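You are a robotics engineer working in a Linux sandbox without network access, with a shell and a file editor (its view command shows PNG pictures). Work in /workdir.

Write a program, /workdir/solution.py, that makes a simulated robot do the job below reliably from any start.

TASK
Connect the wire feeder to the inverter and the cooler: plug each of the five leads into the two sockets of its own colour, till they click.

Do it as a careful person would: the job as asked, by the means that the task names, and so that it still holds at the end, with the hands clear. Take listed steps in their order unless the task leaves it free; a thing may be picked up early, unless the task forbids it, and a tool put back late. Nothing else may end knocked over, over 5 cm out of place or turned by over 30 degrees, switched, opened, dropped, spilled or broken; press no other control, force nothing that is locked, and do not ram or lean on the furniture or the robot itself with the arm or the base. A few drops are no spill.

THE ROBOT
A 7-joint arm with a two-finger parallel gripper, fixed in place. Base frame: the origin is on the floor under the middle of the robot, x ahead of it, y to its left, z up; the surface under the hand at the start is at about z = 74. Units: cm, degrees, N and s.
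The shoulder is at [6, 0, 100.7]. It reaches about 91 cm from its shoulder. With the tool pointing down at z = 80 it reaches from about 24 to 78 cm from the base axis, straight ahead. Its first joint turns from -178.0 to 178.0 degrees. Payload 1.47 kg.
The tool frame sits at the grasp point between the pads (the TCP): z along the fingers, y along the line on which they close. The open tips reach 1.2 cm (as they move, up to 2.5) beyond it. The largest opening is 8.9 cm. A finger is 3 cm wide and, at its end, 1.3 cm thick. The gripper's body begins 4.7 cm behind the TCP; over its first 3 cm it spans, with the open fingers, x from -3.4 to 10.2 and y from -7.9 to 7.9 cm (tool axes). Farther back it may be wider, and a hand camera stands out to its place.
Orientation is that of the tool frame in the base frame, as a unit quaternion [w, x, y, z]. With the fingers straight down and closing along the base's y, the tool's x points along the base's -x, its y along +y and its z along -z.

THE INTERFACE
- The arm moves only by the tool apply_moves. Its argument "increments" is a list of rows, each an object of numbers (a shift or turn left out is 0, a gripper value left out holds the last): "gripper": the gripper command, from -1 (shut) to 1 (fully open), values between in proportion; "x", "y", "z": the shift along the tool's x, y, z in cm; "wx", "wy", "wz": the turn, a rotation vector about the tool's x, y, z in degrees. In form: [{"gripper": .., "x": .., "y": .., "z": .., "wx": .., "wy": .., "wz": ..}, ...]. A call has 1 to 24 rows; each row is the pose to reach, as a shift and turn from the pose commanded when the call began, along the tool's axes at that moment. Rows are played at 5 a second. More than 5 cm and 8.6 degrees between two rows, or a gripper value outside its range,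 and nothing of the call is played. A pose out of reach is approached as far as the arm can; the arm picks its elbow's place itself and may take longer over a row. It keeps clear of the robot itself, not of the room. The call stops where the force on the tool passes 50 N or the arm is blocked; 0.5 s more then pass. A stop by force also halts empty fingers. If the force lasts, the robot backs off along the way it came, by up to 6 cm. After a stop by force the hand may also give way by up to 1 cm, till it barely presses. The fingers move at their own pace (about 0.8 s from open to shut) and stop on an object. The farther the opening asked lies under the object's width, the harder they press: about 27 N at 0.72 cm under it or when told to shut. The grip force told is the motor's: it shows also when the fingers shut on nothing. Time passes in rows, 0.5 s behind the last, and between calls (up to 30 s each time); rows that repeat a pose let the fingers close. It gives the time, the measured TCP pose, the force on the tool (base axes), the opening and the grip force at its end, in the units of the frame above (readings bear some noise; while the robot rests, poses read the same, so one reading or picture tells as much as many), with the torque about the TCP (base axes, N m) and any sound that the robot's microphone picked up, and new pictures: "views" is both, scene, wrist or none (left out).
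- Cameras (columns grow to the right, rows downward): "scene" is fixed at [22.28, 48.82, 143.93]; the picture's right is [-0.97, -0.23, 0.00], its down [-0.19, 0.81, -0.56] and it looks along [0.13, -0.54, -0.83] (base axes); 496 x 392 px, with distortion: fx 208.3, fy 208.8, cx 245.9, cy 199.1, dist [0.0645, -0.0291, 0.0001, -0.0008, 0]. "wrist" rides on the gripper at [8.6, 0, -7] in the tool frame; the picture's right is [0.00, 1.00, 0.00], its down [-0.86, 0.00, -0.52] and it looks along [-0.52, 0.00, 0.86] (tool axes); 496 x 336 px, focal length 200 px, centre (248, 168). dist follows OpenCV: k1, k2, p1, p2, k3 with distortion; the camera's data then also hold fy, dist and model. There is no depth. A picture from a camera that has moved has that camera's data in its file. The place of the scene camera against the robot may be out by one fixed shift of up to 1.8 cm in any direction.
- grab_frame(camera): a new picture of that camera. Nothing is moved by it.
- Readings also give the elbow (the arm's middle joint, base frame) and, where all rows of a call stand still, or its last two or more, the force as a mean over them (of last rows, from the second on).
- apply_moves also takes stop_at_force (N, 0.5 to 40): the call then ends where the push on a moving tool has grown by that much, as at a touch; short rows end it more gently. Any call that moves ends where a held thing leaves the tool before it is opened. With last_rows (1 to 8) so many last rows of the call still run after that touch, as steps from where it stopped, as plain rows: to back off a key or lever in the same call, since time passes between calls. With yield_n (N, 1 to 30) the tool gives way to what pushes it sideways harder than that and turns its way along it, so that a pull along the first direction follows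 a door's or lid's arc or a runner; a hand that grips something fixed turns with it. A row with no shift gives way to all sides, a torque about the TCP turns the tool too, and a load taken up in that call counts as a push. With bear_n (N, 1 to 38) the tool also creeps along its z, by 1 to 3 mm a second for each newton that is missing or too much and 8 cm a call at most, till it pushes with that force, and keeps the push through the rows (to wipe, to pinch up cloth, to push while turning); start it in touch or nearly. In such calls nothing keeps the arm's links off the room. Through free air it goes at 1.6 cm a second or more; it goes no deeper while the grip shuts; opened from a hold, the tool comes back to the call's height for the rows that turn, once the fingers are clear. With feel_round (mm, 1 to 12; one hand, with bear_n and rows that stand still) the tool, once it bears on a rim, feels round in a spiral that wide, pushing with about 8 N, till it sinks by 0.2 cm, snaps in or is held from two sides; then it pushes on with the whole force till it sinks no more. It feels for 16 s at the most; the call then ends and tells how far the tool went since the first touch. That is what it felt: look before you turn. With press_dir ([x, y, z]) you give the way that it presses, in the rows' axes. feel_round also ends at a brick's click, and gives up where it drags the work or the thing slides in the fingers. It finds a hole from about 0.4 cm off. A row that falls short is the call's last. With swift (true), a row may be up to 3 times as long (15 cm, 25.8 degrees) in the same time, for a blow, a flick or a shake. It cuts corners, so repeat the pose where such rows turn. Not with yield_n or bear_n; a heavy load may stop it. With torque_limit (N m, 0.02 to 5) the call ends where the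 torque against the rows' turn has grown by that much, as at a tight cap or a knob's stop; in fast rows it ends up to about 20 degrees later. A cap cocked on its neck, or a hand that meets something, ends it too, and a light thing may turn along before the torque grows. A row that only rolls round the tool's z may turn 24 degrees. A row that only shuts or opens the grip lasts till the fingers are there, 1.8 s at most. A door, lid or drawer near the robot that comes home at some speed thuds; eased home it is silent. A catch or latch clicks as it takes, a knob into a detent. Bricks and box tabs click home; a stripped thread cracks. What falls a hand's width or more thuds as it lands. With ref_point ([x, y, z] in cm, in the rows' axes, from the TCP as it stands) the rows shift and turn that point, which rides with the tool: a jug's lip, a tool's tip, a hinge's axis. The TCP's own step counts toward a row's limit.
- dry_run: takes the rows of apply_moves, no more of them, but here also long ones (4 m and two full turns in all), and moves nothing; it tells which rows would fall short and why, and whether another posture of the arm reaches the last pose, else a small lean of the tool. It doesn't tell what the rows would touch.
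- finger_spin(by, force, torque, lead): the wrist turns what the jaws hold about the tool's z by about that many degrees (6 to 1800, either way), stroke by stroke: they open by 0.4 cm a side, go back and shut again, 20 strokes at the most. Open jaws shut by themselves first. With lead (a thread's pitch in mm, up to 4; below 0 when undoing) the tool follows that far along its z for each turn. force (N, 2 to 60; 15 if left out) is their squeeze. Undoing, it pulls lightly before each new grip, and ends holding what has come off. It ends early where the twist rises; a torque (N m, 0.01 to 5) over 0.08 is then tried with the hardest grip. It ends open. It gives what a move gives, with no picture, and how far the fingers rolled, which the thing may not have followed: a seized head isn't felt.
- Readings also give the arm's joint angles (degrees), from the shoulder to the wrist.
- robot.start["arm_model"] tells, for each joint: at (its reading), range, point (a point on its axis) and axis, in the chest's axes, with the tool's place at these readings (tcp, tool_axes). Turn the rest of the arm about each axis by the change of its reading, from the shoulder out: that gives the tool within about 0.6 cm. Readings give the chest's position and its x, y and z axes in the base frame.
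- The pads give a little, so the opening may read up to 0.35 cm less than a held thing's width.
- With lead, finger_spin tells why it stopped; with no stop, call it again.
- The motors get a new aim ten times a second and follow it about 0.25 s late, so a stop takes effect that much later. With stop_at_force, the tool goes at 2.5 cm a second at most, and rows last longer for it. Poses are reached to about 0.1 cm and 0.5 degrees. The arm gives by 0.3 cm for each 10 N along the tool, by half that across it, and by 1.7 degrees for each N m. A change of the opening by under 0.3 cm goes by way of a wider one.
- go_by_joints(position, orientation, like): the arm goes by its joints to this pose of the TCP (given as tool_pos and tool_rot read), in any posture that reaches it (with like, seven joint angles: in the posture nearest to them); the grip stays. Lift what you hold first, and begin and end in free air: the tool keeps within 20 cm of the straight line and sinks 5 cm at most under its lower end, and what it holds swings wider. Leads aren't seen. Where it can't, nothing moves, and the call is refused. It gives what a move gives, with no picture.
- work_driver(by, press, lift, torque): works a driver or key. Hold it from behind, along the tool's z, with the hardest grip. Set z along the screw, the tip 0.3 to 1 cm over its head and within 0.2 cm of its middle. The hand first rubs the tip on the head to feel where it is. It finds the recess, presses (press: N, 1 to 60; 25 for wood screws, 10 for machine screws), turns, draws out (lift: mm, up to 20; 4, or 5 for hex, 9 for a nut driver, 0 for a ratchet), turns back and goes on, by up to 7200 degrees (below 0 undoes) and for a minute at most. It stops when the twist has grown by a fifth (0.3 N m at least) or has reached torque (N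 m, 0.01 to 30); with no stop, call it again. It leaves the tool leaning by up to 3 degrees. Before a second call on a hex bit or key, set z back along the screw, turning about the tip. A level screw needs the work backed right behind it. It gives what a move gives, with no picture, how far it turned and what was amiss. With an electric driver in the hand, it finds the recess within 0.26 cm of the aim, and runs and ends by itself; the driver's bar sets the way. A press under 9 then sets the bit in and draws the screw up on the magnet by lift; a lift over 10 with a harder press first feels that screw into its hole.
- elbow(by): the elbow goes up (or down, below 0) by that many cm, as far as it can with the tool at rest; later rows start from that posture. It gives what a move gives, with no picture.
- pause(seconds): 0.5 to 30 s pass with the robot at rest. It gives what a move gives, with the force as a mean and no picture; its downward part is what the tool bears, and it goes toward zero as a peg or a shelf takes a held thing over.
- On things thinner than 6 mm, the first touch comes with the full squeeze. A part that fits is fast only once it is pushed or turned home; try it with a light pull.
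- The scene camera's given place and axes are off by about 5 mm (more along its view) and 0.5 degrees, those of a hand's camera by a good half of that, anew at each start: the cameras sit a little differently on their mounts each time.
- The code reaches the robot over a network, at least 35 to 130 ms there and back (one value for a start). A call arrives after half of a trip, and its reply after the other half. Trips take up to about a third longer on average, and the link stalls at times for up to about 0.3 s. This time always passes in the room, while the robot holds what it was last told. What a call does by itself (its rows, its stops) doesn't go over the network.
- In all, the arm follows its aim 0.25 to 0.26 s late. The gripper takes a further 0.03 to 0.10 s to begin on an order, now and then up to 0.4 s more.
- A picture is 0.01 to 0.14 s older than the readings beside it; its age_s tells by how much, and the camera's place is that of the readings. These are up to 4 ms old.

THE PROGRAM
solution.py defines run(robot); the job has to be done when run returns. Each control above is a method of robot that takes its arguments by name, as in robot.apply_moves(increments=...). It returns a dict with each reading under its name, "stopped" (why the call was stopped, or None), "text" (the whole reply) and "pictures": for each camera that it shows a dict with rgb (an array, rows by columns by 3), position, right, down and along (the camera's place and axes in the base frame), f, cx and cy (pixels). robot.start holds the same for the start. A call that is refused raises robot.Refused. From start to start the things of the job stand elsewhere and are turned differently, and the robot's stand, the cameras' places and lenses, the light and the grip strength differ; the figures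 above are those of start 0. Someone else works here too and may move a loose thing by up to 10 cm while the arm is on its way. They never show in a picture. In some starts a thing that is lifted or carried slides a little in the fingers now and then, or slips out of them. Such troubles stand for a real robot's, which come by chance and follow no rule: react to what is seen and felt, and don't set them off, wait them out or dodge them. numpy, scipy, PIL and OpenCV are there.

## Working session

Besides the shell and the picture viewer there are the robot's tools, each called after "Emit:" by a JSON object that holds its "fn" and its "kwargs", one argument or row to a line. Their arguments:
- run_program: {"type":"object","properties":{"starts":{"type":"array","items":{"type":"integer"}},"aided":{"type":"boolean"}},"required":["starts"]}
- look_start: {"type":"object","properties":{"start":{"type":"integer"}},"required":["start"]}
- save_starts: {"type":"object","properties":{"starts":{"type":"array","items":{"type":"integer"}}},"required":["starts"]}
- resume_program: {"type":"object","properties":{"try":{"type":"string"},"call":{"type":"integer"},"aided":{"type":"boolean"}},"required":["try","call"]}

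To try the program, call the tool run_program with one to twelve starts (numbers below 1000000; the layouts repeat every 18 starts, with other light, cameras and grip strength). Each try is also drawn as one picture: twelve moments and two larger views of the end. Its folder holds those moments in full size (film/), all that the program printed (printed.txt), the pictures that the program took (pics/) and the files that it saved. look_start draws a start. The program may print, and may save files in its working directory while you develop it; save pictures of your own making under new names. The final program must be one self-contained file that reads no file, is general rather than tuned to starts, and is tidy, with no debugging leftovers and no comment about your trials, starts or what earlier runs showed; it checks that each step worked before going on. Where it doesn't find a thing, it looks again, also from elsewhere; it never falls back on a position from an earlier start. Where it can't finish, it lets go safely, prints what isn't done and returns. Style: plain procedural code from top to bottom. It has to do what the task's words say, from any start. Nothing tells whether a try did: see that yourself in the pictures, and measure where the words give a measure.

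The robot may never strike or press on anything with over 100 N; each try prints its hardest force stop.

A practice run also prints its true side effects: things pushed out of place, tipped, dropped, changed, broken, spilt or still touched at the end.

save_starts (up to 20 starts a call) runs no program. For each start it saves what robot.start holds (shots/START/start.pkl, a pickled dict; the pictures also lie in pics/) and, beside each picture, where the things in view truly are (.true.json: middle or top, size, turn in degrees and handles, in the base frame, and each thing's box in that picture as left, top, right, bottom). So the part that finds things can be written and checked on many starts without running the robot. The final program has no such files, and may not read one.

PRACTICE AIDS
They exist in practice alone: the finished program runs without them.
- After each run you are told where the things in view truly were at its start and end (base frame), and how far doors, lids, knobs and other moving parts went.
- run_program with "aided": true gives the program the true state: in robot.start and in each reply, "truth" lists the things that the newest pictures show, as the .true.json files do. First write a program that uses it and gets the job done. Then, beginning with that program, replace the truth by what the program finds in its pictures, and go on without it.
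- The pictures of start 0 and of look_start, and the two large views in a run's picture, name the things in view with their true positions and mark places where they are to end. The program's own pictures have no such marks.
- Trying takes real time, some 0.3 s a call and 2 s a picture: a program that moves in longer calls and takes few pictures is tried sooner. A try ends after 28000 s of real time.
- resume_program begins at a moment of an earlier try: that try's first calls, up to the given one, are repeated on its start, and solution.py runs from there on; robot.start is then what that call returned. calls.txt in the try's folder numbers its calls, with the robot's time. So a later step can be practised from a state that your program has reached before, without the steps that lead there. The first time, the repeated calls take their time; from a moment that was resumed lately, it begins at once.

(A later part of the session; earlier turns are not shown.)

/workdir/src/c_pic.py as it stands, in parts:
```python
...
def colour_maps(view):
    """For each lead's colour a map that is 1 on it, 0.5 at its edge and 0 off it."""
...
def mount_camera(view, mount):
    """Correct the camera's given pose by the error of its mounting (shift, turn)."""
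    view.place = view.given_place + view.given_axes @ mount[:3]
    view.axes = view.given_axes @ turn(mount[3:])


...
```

Emit:
{"fn": "run_program", "kwargs": {
  "starts": [1,2,3,5,7,9,14,16,17,22],
  "aided": true
}}

```text
start 1: the program ran to its end; ended at 44 s after 37 calls; force stops 0; side effects: none; picture: runs/008_start1/film.png
truly, at the start (base frame, cm): yellow control lead middle [35.9, 32.9, 74.4]; yellow plug middle [42.6, 38.6, 74.9], turned -32.0 degrees; yellow plug middle [47.7, 35.4, 74.9], turned -33.0 degrees; black power lead middle [34.5, 18.3, 74.8]; black plug middle [36.2, 30.0, 75.1], turned -24.0 degrees; black plug middle [42.1, 27.9, 75.1], turned -25.0 degrees; red water hose middle [36.5, 14.6, 74.6]; red plug middle [44.5, 22.9, 75.0], turned -57.0 degrees; red plug middle [46.4, 20.8, 74.8], turned -45.0 degrees; green gas hose middle [50.2, 13.0, 74.5]; green plug middle [54.8, 24.0, 74.8], turned -37.0 degrees; green plug middle [58.8, 21.3, 74.8], turned -33.0 degrees; blue water hose middle [57.1, 4.7, 74.5]; blue plug middle [65.6, 13.2, 74.8], turned -60.0 degrees; blue plug middle [68.6, 8.0, 74.8], turned -59.0 degrees
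truly, at the end (base frame, cm): yellow control lead middle [35.9, 32.9, 74.4]; yellow plug middle [42.6, 38.6, 74.9], turned -32.0 degrees; yellow plug middle [47.7, 35.4, 74.9], turned -33.0 degrees; black power lead middle [34.5, 18.3, 74.8]; black plug middle [36.2, 30.0, 75.1], turned -24.0 degrees; black plug middle [42.1, 27.9, 75.1], turned -25.0 degrees; red water hose middle [36.5, 14.6, 74.6]; red plug middle [44.5, 22.9, 75.0], turned -57.0 degrees; red plug middle [46.4, 20.8, 74.8], turned -45.0 degrees; green gas hose middle [50.2, 13.0, 74.5]; green plug middle [54.8, 24.0, 74.8], turned -37.0 degrees; green plug middle [58.8, 21.3, 74.8], turned -33.0 degrees; brass tip holder middle [8.9, 48.5, 76.5], turned -45.0 degrees; gas diffuser middle [4.3, 53.1, 76.4], turned -45.0 degrees; insulator ring middle [0.1, 57.3, 75.8], turned -45.0 degrees; blue peg board middle [0.1, 57.3, 75.3], turned -45.0 degrees
16.9 [0 2 3 0 3 3 3 3 2 2] [-0.02  0.07  0.1  -0.1   0.01  0.03] 45.1849285341062 [58.26 31.21 73.88]
34.5 [4 4 5 7 6 8 7 7 6 4] [ 0.02  0.24  0.29 -0.3   0.01 -0.05] 45.060351085423896 [58.45 31.58 73.99]
[[-31.01 -25.51 -20.01 -11.02  -5.51  -0.02   5.48  10.98  21.23  26.76]
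 [ -0.01  -0.01  -0.01   0.01   0.02   0.01   0.    -0.01   0.01  -0.02]
 [  4.99   4.99   4.99   5.     5.01   5.01   5.01   5.     5.     5.  ]]
43.5 [60.4, -18.4, -6.0, 138.1, -1.7, 55.3, 175.4]

start 2: the program ran to its end; ended at 49 s after 39 calls; force stops 0; side effects: none; picture: runs/008_start2/film.png
truly, at the start (base frame, cm): yellow control lead middle [33.8, -0.4, 74.5]; yellow plug middle [45.8, 0.6, 74.9], turned -100.0 degrees; yellow plug middle [44.8, -5.3, 74.9], turned -100.0 degrees; black power lead middle [43.4, -12.7, 74.6]; black plug middle [52.8, -5.0, 75.1], turned -65.0 degrees; black plug middle [55.1, -10.6, 75.1], turned -64.0 degrees; red water hose middle [34.7, -16.6, 74.8]; red plug middle [46.2, -18.6, 75.0], turned -114.0 degrees; red plug middle [44.9, -22.5, 74.9], turned -106.0 degrees; green gas hose middle [41.3, -26.5, 74.5]; green plug middle [53.3, -27.8, 74.8], turned -110.0 degrees; green plug middle [51.1, -33.4, 74.8], turned -111.0 degrees; blue water hose middle [40.9, -44.1, 74.5]; blue plug middle [52.7, -41.9, 74.8], turned -94.0 degrees; blue plug middle [52.3, -47.9, 74.8], turned -94.0 degrees; brass tip holder middle [35.6, 28.0, 76.5], turned -90.0 degrees
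truly, at the end (base frame, cm): yellow control lead middle [33.8, -0.4, 74.5]; yellow plug middle [45.8, 0.6, 74.9], turned -100.0 degrees; yellow plug middle [44.8, -5.3, 74.9], turned -100.0 degrees; black power lead middle [43.4, -12.7, 74.6]; black plug middle [52.8, -5.0, 75.1], turned -65.0 degrees; black plug middle [55.1, -10.6, 75.1], turned -64.0 degrees; red water hose middle [34.7, -16.6, 74.8]; red plug middle [46.2, -18.6, 75.0], turned -114.0 degrees; red plug middle [44.9, -22.5, 74.9], turned -106.0 degrees; green gas hose middle [41.3, -26.5, 74.5]; green plug middle [53.3, -27.8, 74.8], turned -110.0 degrees; green plug middle [51.1, -33.4, 74.8], turned -111.0 degrees; blue water hose middle [40.9, -44.1, 74.5]; blue plug middle [52.7, -41.9, 74.8], turned -94.0 degrees; blue plug middle [52.3, -47.9, 74.8], turned -94.0 degrees; brass tip holder middle [35.6, 28.0, 76.5], turned -90.0 degrees
15.5 [0 2 3 0 3 3 3 3 2 2] [-0.07 -0.03 -0.03 -0.02  0.07 -0.35] -0.3662517283406004 [ 59.08 -19.18  73.32]
39.1 [4 4 5 6 6 8 7 7 6 4] [-0.01  0.2  -0.59 -0.17  0.36 -0.43] 0.0240985125276012 [ 58.64 -18.99  73.98]
[[-31.   -25.51 -20.01 -11.03  -5.5   -0.01   5.49  10.98  21.23  26.75]
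 [  0.     0.    -0.01  -0.01   0.01   0.01   0.    -0.01   0.01  -0.01]
 [  5.01   5.01   5.     5.     5.01   5.01   5.     4.99   5.     4.98]]
49.3 [-18.8, -36.0, 19.1, 149.5, 14.2, 60.8, 155.9]

start 3: the program ran to its end; ended at 35 s after 36 calls; force stops 0; side effects: none; picture: runs/008_start3/film.png
truly, at the start (base frame, cm): yellow control lead middle [42.1, 10.9, 74.5]; yellow plug middle [53.6, 14.5, 74.9], turned -87.0 degrees; yellow plug middle [53.9, 8.5, 74.9], turned -87.0 degrees; black power lead middle [45.1, 2.0, 74.6]; black plug middle [57.0, 1.9, 75.1], turned -105.0 degrees; black plug middle [55.5, -3.9, 75.1], turned -105.0 degrees; red water hose middle [42.9, -13.7, 74.5]; red plug middle [54.8, -12.2, 74.8], turned -97.0 degrees; red plug middle [54.1, -18.2, 74.8], turned -97.0 degrees; green gas hose middle [40.4, -34.8, 74.8]; green plug middle [48.1, -25.6, 74.8], turned -53.0 degrees; green plug middle [50.9, -29.5, 74.9], turned -50.0 degrees; blue water hose middle [45.0, -34.3, 75.3]; blue plug middle [54.1, -41.6, 75.0], turned -141.0 degrees; blue plug middle [52.4, -43.2, 74.9], turned -128.0 degrees
truly, at the end (base frame, cm): yellow control lead middle [42.1, 10.9, 74.5]; yellow plug middle [53.6, 14.5, 74.9], turned -87.0 degrees; yellow plug middle [53.9, 8.5, 74.9], turned -87.0 degrees; black power lead middle [45.1, 2.0, 74.6]; black plug middle [57.0, 1.9, 75.1], turned -105.0 degrees; black plug middle [55.5, -3.9, 75.1], turned -105.0 degrees; red water hose middle [42.9, -13.7, 74.5]; red plug middle [54.8, -12.2, 74.8], turned -97.0 degrees; red plug middle [54.1, -18.2, 74.8], turned -97.0 degrees; green gas hose middle [40.4, -34.8, 74.8]; blue water hose middle [45.0, -34.3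, 75.3]; brass tip holder middle [45.6, 33.0, 76.5], turned -90.0 degrees; gas diffuser middle [45.6, 39.5, 76.4], turned -90.0 degrees; insulator ring middle [45.6, 45.5, 75.8], turned -90.0 degrees; blue peg board middle [45.6, 45.5, 75.3], turned -90.0 degrees
8.6 [0 2 0 0 3 1 3 2 2 2] [ 0.09  0.02  0.03 -0.06 -0.    0.18] 0.2729523186559817 [ 68.52 -13.99  74.14]
26.6 [3 4 2 5 6 6 7 6 6 5] [-0.01 -0.15  0.14 -0.18 -0.04  0.16] 0.13950236034294505 [ 68.56 -14.07  74.03]
[[-30.98 -25.48 -20.   -11.02  -5.52  -0.04   5.47  10.98  21.23  26.76]
 [  0.     0.01  -0.    -0.01   0.    -0.    -0.01  -0.     0.02  -0.01]
 [  5.04   5.03   5.02   5.01   5.01   5.     4.99   4.98   4.98   4.98]]
35.3 [15.1, -13.3, -5.8, 133.1, -0.9, 55.0, 174.8]

start 5: the program ran to its end; ended at 34 s after 36 calls; force stops 0; side effects: none; picture: runs/008_start5/film.png
truly, at the start (base frame, cm): yellow control lead middle [27.4, 38.6, 74.5]; yellow plug middle [30.7, 50.2, 74.9], turned -30.0 degrees; yellow plug middle [35.9, 47.1, 74.9], turned -30.0 degrees; black power lead middle [30.6, 22.1, 74.6]; black plug middle [39.7, 29.9, 75.1], turned -64.0 degrees; black plug middle [42.3, 24.5, 75.1], turned -64.0 degrees; red water hose middle [50.8, 7.9, 74.5]; red plug middle [52.9, 19.7, 74.8], turned -25.0 degrees; red plug middle [58.3, 17.2, 74.8], turned -25.0 degrees; green gas hose middle [60.6, -1.3, 74.5]; green plug middle [62.8, 10.5, 74.8], turned -25.0 degrees; green plug middle [68.3, 8.0, 74.8], turned -25.0 degrees; blue water hose middle [57.1, -10.3, 74.7]; blue plug middle [62.1, 0.6, 74.9], turned -38.0 degrees; blue plug middle [66.7, -3.0, 74.8], turned -39.0 degrees
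truly, at the end (base frame, cm): yellow control lead middle [27.4, 38.6, 74.5]; yellow plug middle [30.7, 50.2, 74.9], turned -30.0 degrees; yellow plug middle [35.9, 47.1, 74.9], turned -30.0 degrees; black power lead middle [30.6, 22.1, 74.6]; black plug middle [39.7, 29.9, 75.1], turned -64.0 degrees; black plug middle [42.3, 24.5, 75.1], turned -64.0 degrees; red water hose middle [50.8, 7.9, 74.5]; red plug middle [52.9, 19.7, 74.8], turned -25.0 degrees; red plug middle [58.3, 17.2, 74.8], turned -25.0 degrees; green gas hose middle [60.6, -1.3, 74.5]; green plug middle [62.8, 10.5, 74.8], turned -25.0 degrees; green plug middle [68.3, 8.0, 74.8], turned -25.0 degrees; blue water hose middle [57.1, -10.3, 74.7]; blue plug middle [62.1, 0.6, 74.9], turned -38.0 degrees; blue plug middle [66.7, -3.0, 74.8], turned -39.0 degrees; brass tip holder middle [12.4, 45.0, 76.5], turned -45.0 degrees
9.1 [0 2 3 0 3 3 3 3 2 2] [ 0.21 -0.03 -0.04  0.06  0.03  0.39] 44.66394817138588 [62.14 27.69 73.61]
25.4 [4 4 5 7 6 8 7 6 6 4] [ 0.31  0.34 -0.1   0.03  0.28  0.29] 45.01474300595469 [62.03 28.   73.95]
[[-31.01 -25.51 -20.01 -11.02  -5.52  -0.03   5.48  10.99  21.23  26.76]
 [  0.     0.     0.    -0.     0.    -0.    -0.01  -0.01   0.02   0.  ]
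 [  5.01   5.01   5.     5.     5.     4.99   4.99   4.99   5.01   4.99]]
33.9 [-31.5, -51.9, 61.8, 135.3, 48.9, 76.7, 126.9]

start 7: the program ran to its end; ended at 43 s after 37 calls; force stops 0; side effects: none; picture: runs/008_start7/film.png
truly, at the start (base frame, cm): yellow control lead middle [19.1, 37.5, 74.5]; yellow plug middle [27.0, 46.5, 74.9], turned -56.0 degrees; yellow plug middle [30.4, 41.6, 74.9], turned -56.0 degrees; black power lead middle [30.3, 35.0, 74.6]; black plug middle [40.8, 40.7, 75.1], turned -76.0 degrees; black plug middle [42.3, 34.9, 75.1], turned -76.0 degrees; red water hose middle [45.3, 18.2, 74.7]; red plug middle [51.0, 28.9, 74.8], turned -43.0 degrees; red plug middle [55.7, 24.1, 74.9], turned -45.0 degrees; green gas hose middle [46.9, 14.2, 74.7]; green plug middle [58.6, 16.2, 74.9], turned -95.0 degrees; green plug middle [58.5, 11.0, 74.8], turned -92.0 degrees; blue water hose middle [67.5, -2.4, 74.5]; blue plug middle [72.1, 8.7, 74.8], turned -37.0 degrees; blue plug middle [76.9, 5.1, 74.8], turned -37.0 degrees
truly, at the end (base frame, cm): yellow control lead middle [19.1, 37.5, 74.5]; yellow plug middle [27.0, 46.5, 74.9], turned -56.0 degrees; yellow plug middle [30.4, 41.6, 74.9], turned -56.0 degrees; black power lead middle [30.3, 35.0, 74.6]; black plug middle [40.8, 40.7, 75.1], turned -76.0 degrees; black plug middle [42.3, 34.9, 75.1], turned -76.0 degrees; red water hose middle [45.3, 18.2, 74.7]; red plug middle [51.0, 28.9, 74.8], turned -43.0 degrees; red plug middle [55.7, 24.1, 74.9], turned -45.0 degrees; green gas hose middle [46.9, 14.2, 74.7]; green plug middle [58.6, 16.2, 74.9], turned -95.0 degrees; green plug middle [58.5, 11.0, 74.8], turned -92.0 degrees;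 blue water hose middle [67.5, -2.4, 74.5]; blue plug middle [72.1, 8.7, 74.8], turned -37.0 degrees; blue plug middle [76.9, 5.1, 74.8], turned -37.0 degrees; brass tip holder middle [8.9, 48.5, 76.5], turned -45.0 degrees
16.7 [0 2 3 0 3 3 3 2 2 2] [ 0.11 -0.06 -0.1  -0.05  0.02  0.02] 44.63760511658739 [58.62 31.42 73.64]
33.9 [4 4 5 6 6 8 7 6 6 4] [ 0.07  0.18 -0.35 -0.16  0.34 -0.02] 45.034340778808 [58.44 31.47 74.05]
[[-30.99 -25.49 -19.99 -11.02  -5.51  -0.03   5.48  10.99  21.22  26.74]
 [ -0.01  -0.01   0.01  -0.     0.01  -0.    -0.    -0.     0.    -0.01]
 [  5.     5.     5.01   5.01   5.01   5.     5.     5.     5.     4.98]]
42.9 [59.8, -18.6, -5.5, 138.1, -1.9, 55.7, 175.5]

start 9: the program ran to its end; ended at 37 s after 36 calls; force stops 0; side effects: none; picture: runs/008_start9/film.png
truly, at the start (base frame, cm): yellow control lead middle [32.8, 6.4, 74.5]; yellow plug middle [45.1, 5.9, 74.9], turned -105.0 degrees; yellow plug middle [42.6, -0.2, 75.0], turned -109.0 degrees; black power lead middle [42.2, 2.3, 75.5]; black plug middle [54.0, 0.8, 75.2], turned -111.0 degrees; black plug middle [52.3, -3.9, 75.4], turned -106.0 degrees; red water hose middle [42.3, -16.0, 74.5]; red plug middle [52.9, -10.8, 74.8], turned -79.0 degrees; red plug middle [54.4, -16.6, 74.8], turned -79.0 degrees; green gas hose middle [36.1, -25.0, 74.7]; green plug middle [46.3, -30.1, 74.9], turned 72.0 degrees; green plug middle [44.2, -32.5, 75.1], turned 38.0 degrees; blue water hose middle [36.1, -44.0, 74.5]; blue plug middle [47.0, -39.1, 74.8], turned -80.0 degrees; blue plug middle [48.0, -45.0, 74.8], turned -80.0 degrees
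truly, at the end (base frame, cm): yellow control lead middle [32.8, 6.4, 74.5]; yellow plug middle [45.1, 5.9, 74.9], turned -105.0 degrees; yellow plug middle [42.6, -0.2, 75.0], turned -109.0 degrees; black power lead middle [42.2, 2.3, 75.5]; black plug middle [54.0, 0.8, 75.2], turned -111.0 degrees; black plug middle [52.3, -3.9, 75.4], turned -106.0 degrees; red water hose middle [42.3, -16.0, 74.5]; red plug middle [52.9, -10.8, 74.8], turned -79.0 degrees; red plug middle [54.4, -16.6, 74.8], turned -79.0 degrees; green gas hose middle [36.1, -25.0, 74.7]; green plug middle [46.3, -30.1, 74.9], turned 72.0 degrees; green plug middle [44.2, -32.5, 75.1], turned 38.0 degrees; blue water hose middle [36.1, -44.0, 74.5]; blue plug middle [47.0, -39.1, 74.8], turned -80.0 degrees; blue plug middle [48.0, -45.0, 74.8], turned -80.0 degrees; brass tip holder middle [35.6, 33.0, 76.5], turned -90.0 degrees
9.8 [0 2 3 0 3 3 3 2 2 2] [ 0.03 -0.09 -0.13  0.12 -0.05 -0.1 ] -0.20920972804245253 [ 58.8  -14.13  73.7 ]
28.1 [4 4 5 7 6 8 7 6 6 4] [-0.08 -0.02 -0.4   0.01  0.19 -0.12] 0.0891138135939542 [ 58.57 -14.09  74.02]
[[-30.98 -25.49 -20.   -11.03  -5.52  -0.04   5.47  10.99  21.23  26.77]
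 [  0.    -0.    -0.    -0.     0.01   0.    -0.     0.01   0.01  -0.02]
 [  5.03   5.02   5.01   5.01   5.     5.     5.     5.     4.99   4.97]]
37.0 [-69.5, -77.1, 54.3, 143.1, 57.3, 96.4, 125.9]

start 14: the program ran to its end; ended at 47 s after 37 calls; force stops 0; side effects: none; picture: runs/008_start14/film.png
truly, at the start (base frame, cm): yellow control lead middle [33.5, 30.3, 74.5]; yellow plug middle [36.5, 41.8, 74.9], turned -28.0 degrees; yellow plug middle [41.8, 39.0, 74.9], turned -28.0 degrees; black power lead middle [37.8, 16.1, 75.0]; black plug middle [37.7, 27.6, 75.1], turned -15.0 degrees; black plug middle [41.7, 27.4, 75.2], turned -6.0 degrees; red water hose middle [42.3, 12.7, 74.5]; red plug middle [51.6, 20.1, 74.8], turned -65.0 degrees; red plug middle [53.4, 16.3, 74.8], turned -57.0 degrees; green gas hose middle [46.0, 4.9, 74.5]; green plug middle [55.9, 11.7, 74.8], turned -70.0 degrees; green plug middle [58.0, 6.0, 74.8], turned -70.0 degrees; blue water hose middle [64.4, -7.6, 74.5]; blue plug middle [68.1, 3.8, 74.8], turned -32.0 degrees; blue plug middle [73.2, 0.6, 74.8], turned -32.0 degrees
truly, at the end (base frame, cm): yellow control lead middle [33.5, 30.3, 74.5]; yellow plug middle [36.5, 41.8, 74.9], turned -28.0 degrees; yellow plug middle [41.8, 39.0, 74.9], turned -28.0 degrees; black power lead middle [37.8, 16.1, 75.0]; black plug middle [37.7, 27.6, 75.1], turned -15.0 degrees; black plug middle [41.7, 27.4, 75.2], turned -6.0 degrees; red water hose middle [42.3, 12.7, 74.5]; red plug middle [51.6, 20.1, 74.8], turned -65.0 degrees; red plug middle [53.4, 16.3, 74.8], turned -57.0 degrees; green gas hose middle [46.0, 4.9, 74.5]; green plug middle [55.9, 11.7, 74.8], turned -70.0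 degrees; green plug middle [58.0, 6.0, 74.8], turned -70.0 degrees; blue water hose middle [64.4, -7.6, 74.5]; blue plug middle [68.1, 3.8, 74.8], turned -32.0 degrees; blue plug middle [73.2, 0.6, 74.8], turned -32.0 degrees; brass tip holder middle [12.4, 45.0, 76.5], turned -45.0 degrees
19.7 [0 2 3 0 3 3 3 2 2 2] [-0.02 -0.03 -0.07 -0.02 -0.11  0.05] 45.09928364408864 [62.04 27.99 73.7 ]
37.8 [4 4 5 6 6 8 7 6 6 4] [ 0.   -0.06 -0.24 -0.34 -0.07 -0.03] 45.085401438557334 [61.95 27.98 73.96]
[[-30.98 -25.49 -20.   -11.02  -5.51  -0.02   5.48  10.98  21.22  26.74]
 [  0.     0.01   0.    -0.01   0.     0.    -0.01  -0.01   0.01  -0.  ]
 [  5.02   5.02   5.     5.     5.     5.     5.     5.     5.     4.98]]
47.0 [34.1, -20.7, 11.2, 139.6, 6.1, 56.2, 161.4]

start 16: the program ran to its end; ended at 46 s after 37 calls; force stops 0; side effects: none; picture: runs/008_start16/film.png
truly, at the start (base frame, cm): yellow control lead middle [37.8, 18.9, 74.5]; yellow plug middle [48.2, 25.0, 74.9], turned -74.0 degrees; yellow plug middle [49.9, 19.2, 74.9], turned -74.0 degrees; black power lead middle [30.0, 0.4, 74.9]; black plug middle [38.2, 7.8, 75.4], turned 142.0 degrees; black plug middle [40.3, 5.0, 75.2], turned 104.0 degrees; red water hose middle [34.7, -9.3, 74.5]; red plug middle [46.4, -8.4, 74.8], turned -101.0 degrees; red plug middle [45.9, -13.7, 74.8], turned -97.0 degrees; green gas hose middle [42.2, -19.2, 74.5]; green plug middle [53.4, -23.3, 74.8], turned -125.0 degrees; green plug middle [50.0, -28.2, 74.8], turned -125.0 degrees; blue water hose middle [38.2, -42.9, 74.4]; blue plug middle [47.2, -34.9, 74.8], turned -63.0 degrees; blue plug middle [49.9, -40.2, 74.8], turned -63.0 degrees
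truly, at the end (base frame, cm): yellow control lead middle [37.8, 18.9, 74.5]; yellow plug middle [48.2, 25.0, 74.9], turned -74.0 degrees; yellow plug middle [49.9, 19.2, 74.9], turned -74.0 degrees; black power lead middle [30.0, 0.4, 74.9]; black plug middle [38.2, 7.8, 75.4], turned 142.0 degrees; black plug middle [40.3, 5.0, 75.2], turned 104.0 degrees; red water hose middle [34.7, -9.3, 74.5]; red plug middle [46.4, -8.4, 74.8], turned -101.0 degrees; red plug middle [45.9, -13.7, 74.8], turned -97.0 degrees; green gas hose middle [42.2, -19.2, 74.5]; green plug middle [53.4, -23.3, 74.8], turned -125.0 degrees; green plug middle [50.0, -28.2, 74.8], turned -125.0 degrees; blue water hose middle [38.2, -42.9, 74.4]; blue plug middle [47.2, -34.9, 74.8], turned -63.0 degrees; blue plug middle [49.9, -40.2, 74.8], turned -63.0 degrees; brass tip holder middle [35.6, 38.0, 76.5], turned -90.0 degrees
18.5 [0 2 3 0 3 3 3 3 2 2] [-0.08  0.09  0.13 -0.02  0.14  0.17] 0.08745744048864879 [58.39 -9.09 74.25]
38.0 [4 4 5 7 6 8 7 7 5 4] [-0.14  0.03  0.41  0.04  0.16  0.17] -0.02261589037482281 [58.63 -9.07 73.97]
[[-31.03 -25.52 -20.01 -11.02  -5.51  -0.02   5.49  10.99  21.22  26.76]
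 [ -0.    -0.    -0.     0.     0.01  -0.     0.    -0.01   0.01  -0.01]
 [  4.98   4.98   4.98   5.     5.     5.     5.01   5.01   5.02   5.  ]]
46.3 [-25.6, -39.4, 40.5, 145.4, 28.1, 64.3, 162.1]

start 17: the program ran to its end; ended at 37 s after 36 calls; force stops 0; side effects: none; picture: runs/008_start17/film.png
truly, at the start (base frame, cm): yellow control lead middle [33.2, 26.3, 74.5]; yellow plug middle [44.8, 23.2, 74.9], turned -120.0 degrees; yellow plug middle [41.8, 18.0, 74.9], turned -119.0 degrees; black power lead middle [32.1, 6.5, 74.9]; black plug middle [41.6, 12.2, 75.4], turned 130.0 degrees; black plug middle [43.3, 8.7, 75.2], turned 93.0 degrees; red water hose middle [37.2, -2.5, 74.5]; red plug middle [49.3, -2.3, 74.8], turned -104.0 degrees; red plug middle [47.8, -8.0, 74.8], turned -103.0 degrees; green gas hose middle [41.0, -15.8, 74.5]; green plug middle [53.0, -16.0, 74.8], turned -105.0 degrees; green plug middle [51.5, -21.8, 74.8], turned -105.0 degrees; blue water hose middle [29.8, -37.1, 74.5]; blue plug middle [39.7, -30.4, 74.8], turned -70.0 degrees; blue plug middle [41.7, -36.0, 74.8], turned -70.0 degrees
truly, at the end (base frame, cm): yellow control lead middle [33.2, 26.3, 74.5]; yellow plug middle [44.8, 23.2, 74.9], turned -120.0 degrees; yellow plug middle [41.8, 18.0, 74.9], turned -119.0 degrees; black power lead middle [32.1, 6.5, 74.9]; black plug middle [41.6, 12.2, 75.4], turned 130.0 degrees; black plug middle [43.3, 8.7, 75.2], turned 93.0 degrees; red water hose middle [37.2, -2.5, 74.5]; red plug middle [49.3, -2.3, 74.8], turned -104.0 degrees; red plug middle [47.8, -8.0, 74.8], turned -103.0 degrees; green gas hose middle [41.0, -15.8, 74.5]; green plug middle [53.0, -16.0,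 74.8], turned -105.0 degrees; green plug middle [51.5, -21.8, 74.8], turned -105.0 degrees; blue water hose middle [29.8, -37.1, 74.5]; blue plug middle [39.7, -30.4, 74.8], turned -70.0 degrees; blue plug middle [41.7, -36.0, 74.8], turned -70.0 degrees; brass tip holder middle [35.6, 38.0, 76.5], turned -90.0 degrees
9.1 [0 2 3 0 3 3 3 3 2 2] [-0.05  0.05  0.08 -0.1   0.24 -0.18] -0.346689570409481 [58.81 -9.13 73.91]
27.3 [4 4 5 7 6 8 7 7 6 4] [-0.15 -0.03 -0.04 -0.22  0.54 -0.21] 0.04896331729072756 [58.63 -9.05 74.  ]
[[-30.98 -25.49 -20.   -11.03  -5.52  -0.04   5.48  10.99  21.22  26.75]
 [  0.01   0.01   0.    -0.01   0.    -0.01  -0.01  -0.01   0.03   0.  ]
 [  5.03   5.02   5.02   5.01   4.99   4.99   5.     4.99   5.     4.99]]
36.5 [-33.1, -43.6, 45.8, 144.5, 33.4, 67.5, 157.2]

start 22: the program ran to its end; ended at 38 s after 38 calls; force stops 0; side effects: none; picture: runs/008_start22/film.png
truly, at the start (base frame, cm): yellow control lead middle [33.2, 9.5, 74.5]; yellow plug middle [44.2, 5.4, 74.9], turned -123.0 degrees; yellow plug middle [42.8, 3.1, 74.9], turned -111.0 degrees; black power lead middle [38.0, -3.7, 74.6]; black plug middle [49.4, -7.5, 75.1], turned -122.0 degrees; black plug middle [46.1, -12.5, 75.1], turned -123.0 degrees; red water hose middle [41.4, -25.4, 74.5]; red plug middle [51.3, -18.7, 74.8], turned -71.0 degrees; red plug middle [53.3, -24.4, 74.8], turned -71.0 degrees; green gas hose middle [31.7, -36.5, 74.5]; green plug middle [43.7, -36.7, 74.8], turned -105.0 degrees; green plug middle [42.1, -42.4, 74.8], turned -105.0 degrees; blue water hose middle [39.1, -42.6, 74.8]; blue plug middle [50.4, -46.1, 74.8], turned -120.0 degrees; blue plug middle [47.4, -51.3, 74.8], turned -120.0 degrees
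truly, at the end (base frame, cm): yellow control lead middle [33.2, 9.5, 74.5]; yellow plug middle [44.2, 5.4, 74.9], turned -123.0 degrees; yellow plug middle [42.8, 3.1, 74.9], turned -111.0 degrees; black power lead middle [38.0, -3.7, 74.6]; black plug middle [49.4, -7.5, 75.1], turned -122.0 degrees; black plug middle [46.1, -12.5, 75.1], turned -123.0 degrees; red water hose middle [41.4, -25.4, 74.5]; red plug middle [51.3, -18.7, 74.8], turned -71.0 degrees; red plug middle [53.3, -24.4, 74.8], turned -71.0 degrees; green gas hose middle [31.7, -36.5, 74.5]; green plug middle [43.7, -36.7, 74.8], turned -105.0 degrees; green plug middle [42.1, -42.4, 74.8], turned -105.0 degrees; blue water hose middle [39.1, -42.6, 74.8]; blue plug middle [50.4, -46.1, 74.8], turned -120.0 degrees; blue plug middle [47.4, -51.3, 74.8], turned -120.0 degrees; brass tip holder middle [35.6, 23.0, 76.5], turned -90.0 degrees
9.3 [0 2 1 0 3 3 3 3 2 2] [ 0.06 -0.09 -0.15  0.01 -0.07  0.1 ] -0.25261113748513253 [ 58.88 -24.22  73.62]
29.6 [4 4 3 7 6 8 7 7 6 4] [ 0.08 -0.23 -0.46 -0.45  0.1   0.01] -0.038671413330007454 [ 58.62 -24.11  73.96]
[[-31.01 -25.51 -20.01 -11.02  -5.51  -0.02   5.49  11.    21.23  26.73]
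 [  0.02   0.01  -0.    -0.01  -0.    -0.01  -0.01  -0.02   0.03   0.01]
 [  4.99   4.99   4.99   4.99   4.99   4.99   5.     4.99   5.02   5.03]]
38.2 [-6.4, -33.4, -0.3, 149.7, 1.9, 59.1, 157.4]
```

```bash
cd /workdir; cat > off.py <<'EOF'
import pickle,glob,time,sys
for f in sorted(glob.glob('/workdir/src/[a-z]_*.py')): exec(compile(open(f).read(),f,'exec'))
np.set_printoptions(precision=2, suppress=True, linewidth=200)
def load(e):
    job=SimpleNamespace(**e['job']); views=[]
    for v in e['views']:
        v=SimpleNamespace(**v); mount_camera(v,job.mount); colour_maps(v); views.append(v)
    return job,views
PAL={'black':(255,0,255),'yellow':(0,255,255),'green':(0,255,0),'blue':(255,80,0),'red':(0,0,255)}
def paint(v):
    o=sum(v.maps[c][...,None]*np.array(PAL[c]) for c in PAL)
    return np.clip(o,0,255).astype(np.uint8)
def grid(ims,cols):
    while len(ims)%cols: ims.append(ims[0]*0)
    return np.vstack([np.hstack(ims[r:r+cols]) for r in range(0,len(ims),cols)])
EOF
python3 - <<'EOF'
from off import *
ims=[]
for r in ['007_start8','007_start11','008_start9']:
    job,views=load(pickle.load(open(f'runs/{r}/dump.pkl','rb'))[-1])
    ims+=[v.rgb[::-1,::-1,::-1] for v in views]+[paint(v)[::-1,::-1] for v in views]
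cv2.imwrite('tmp/m.png',grid(ims,3))
EOF
```

```text
(no output)
```

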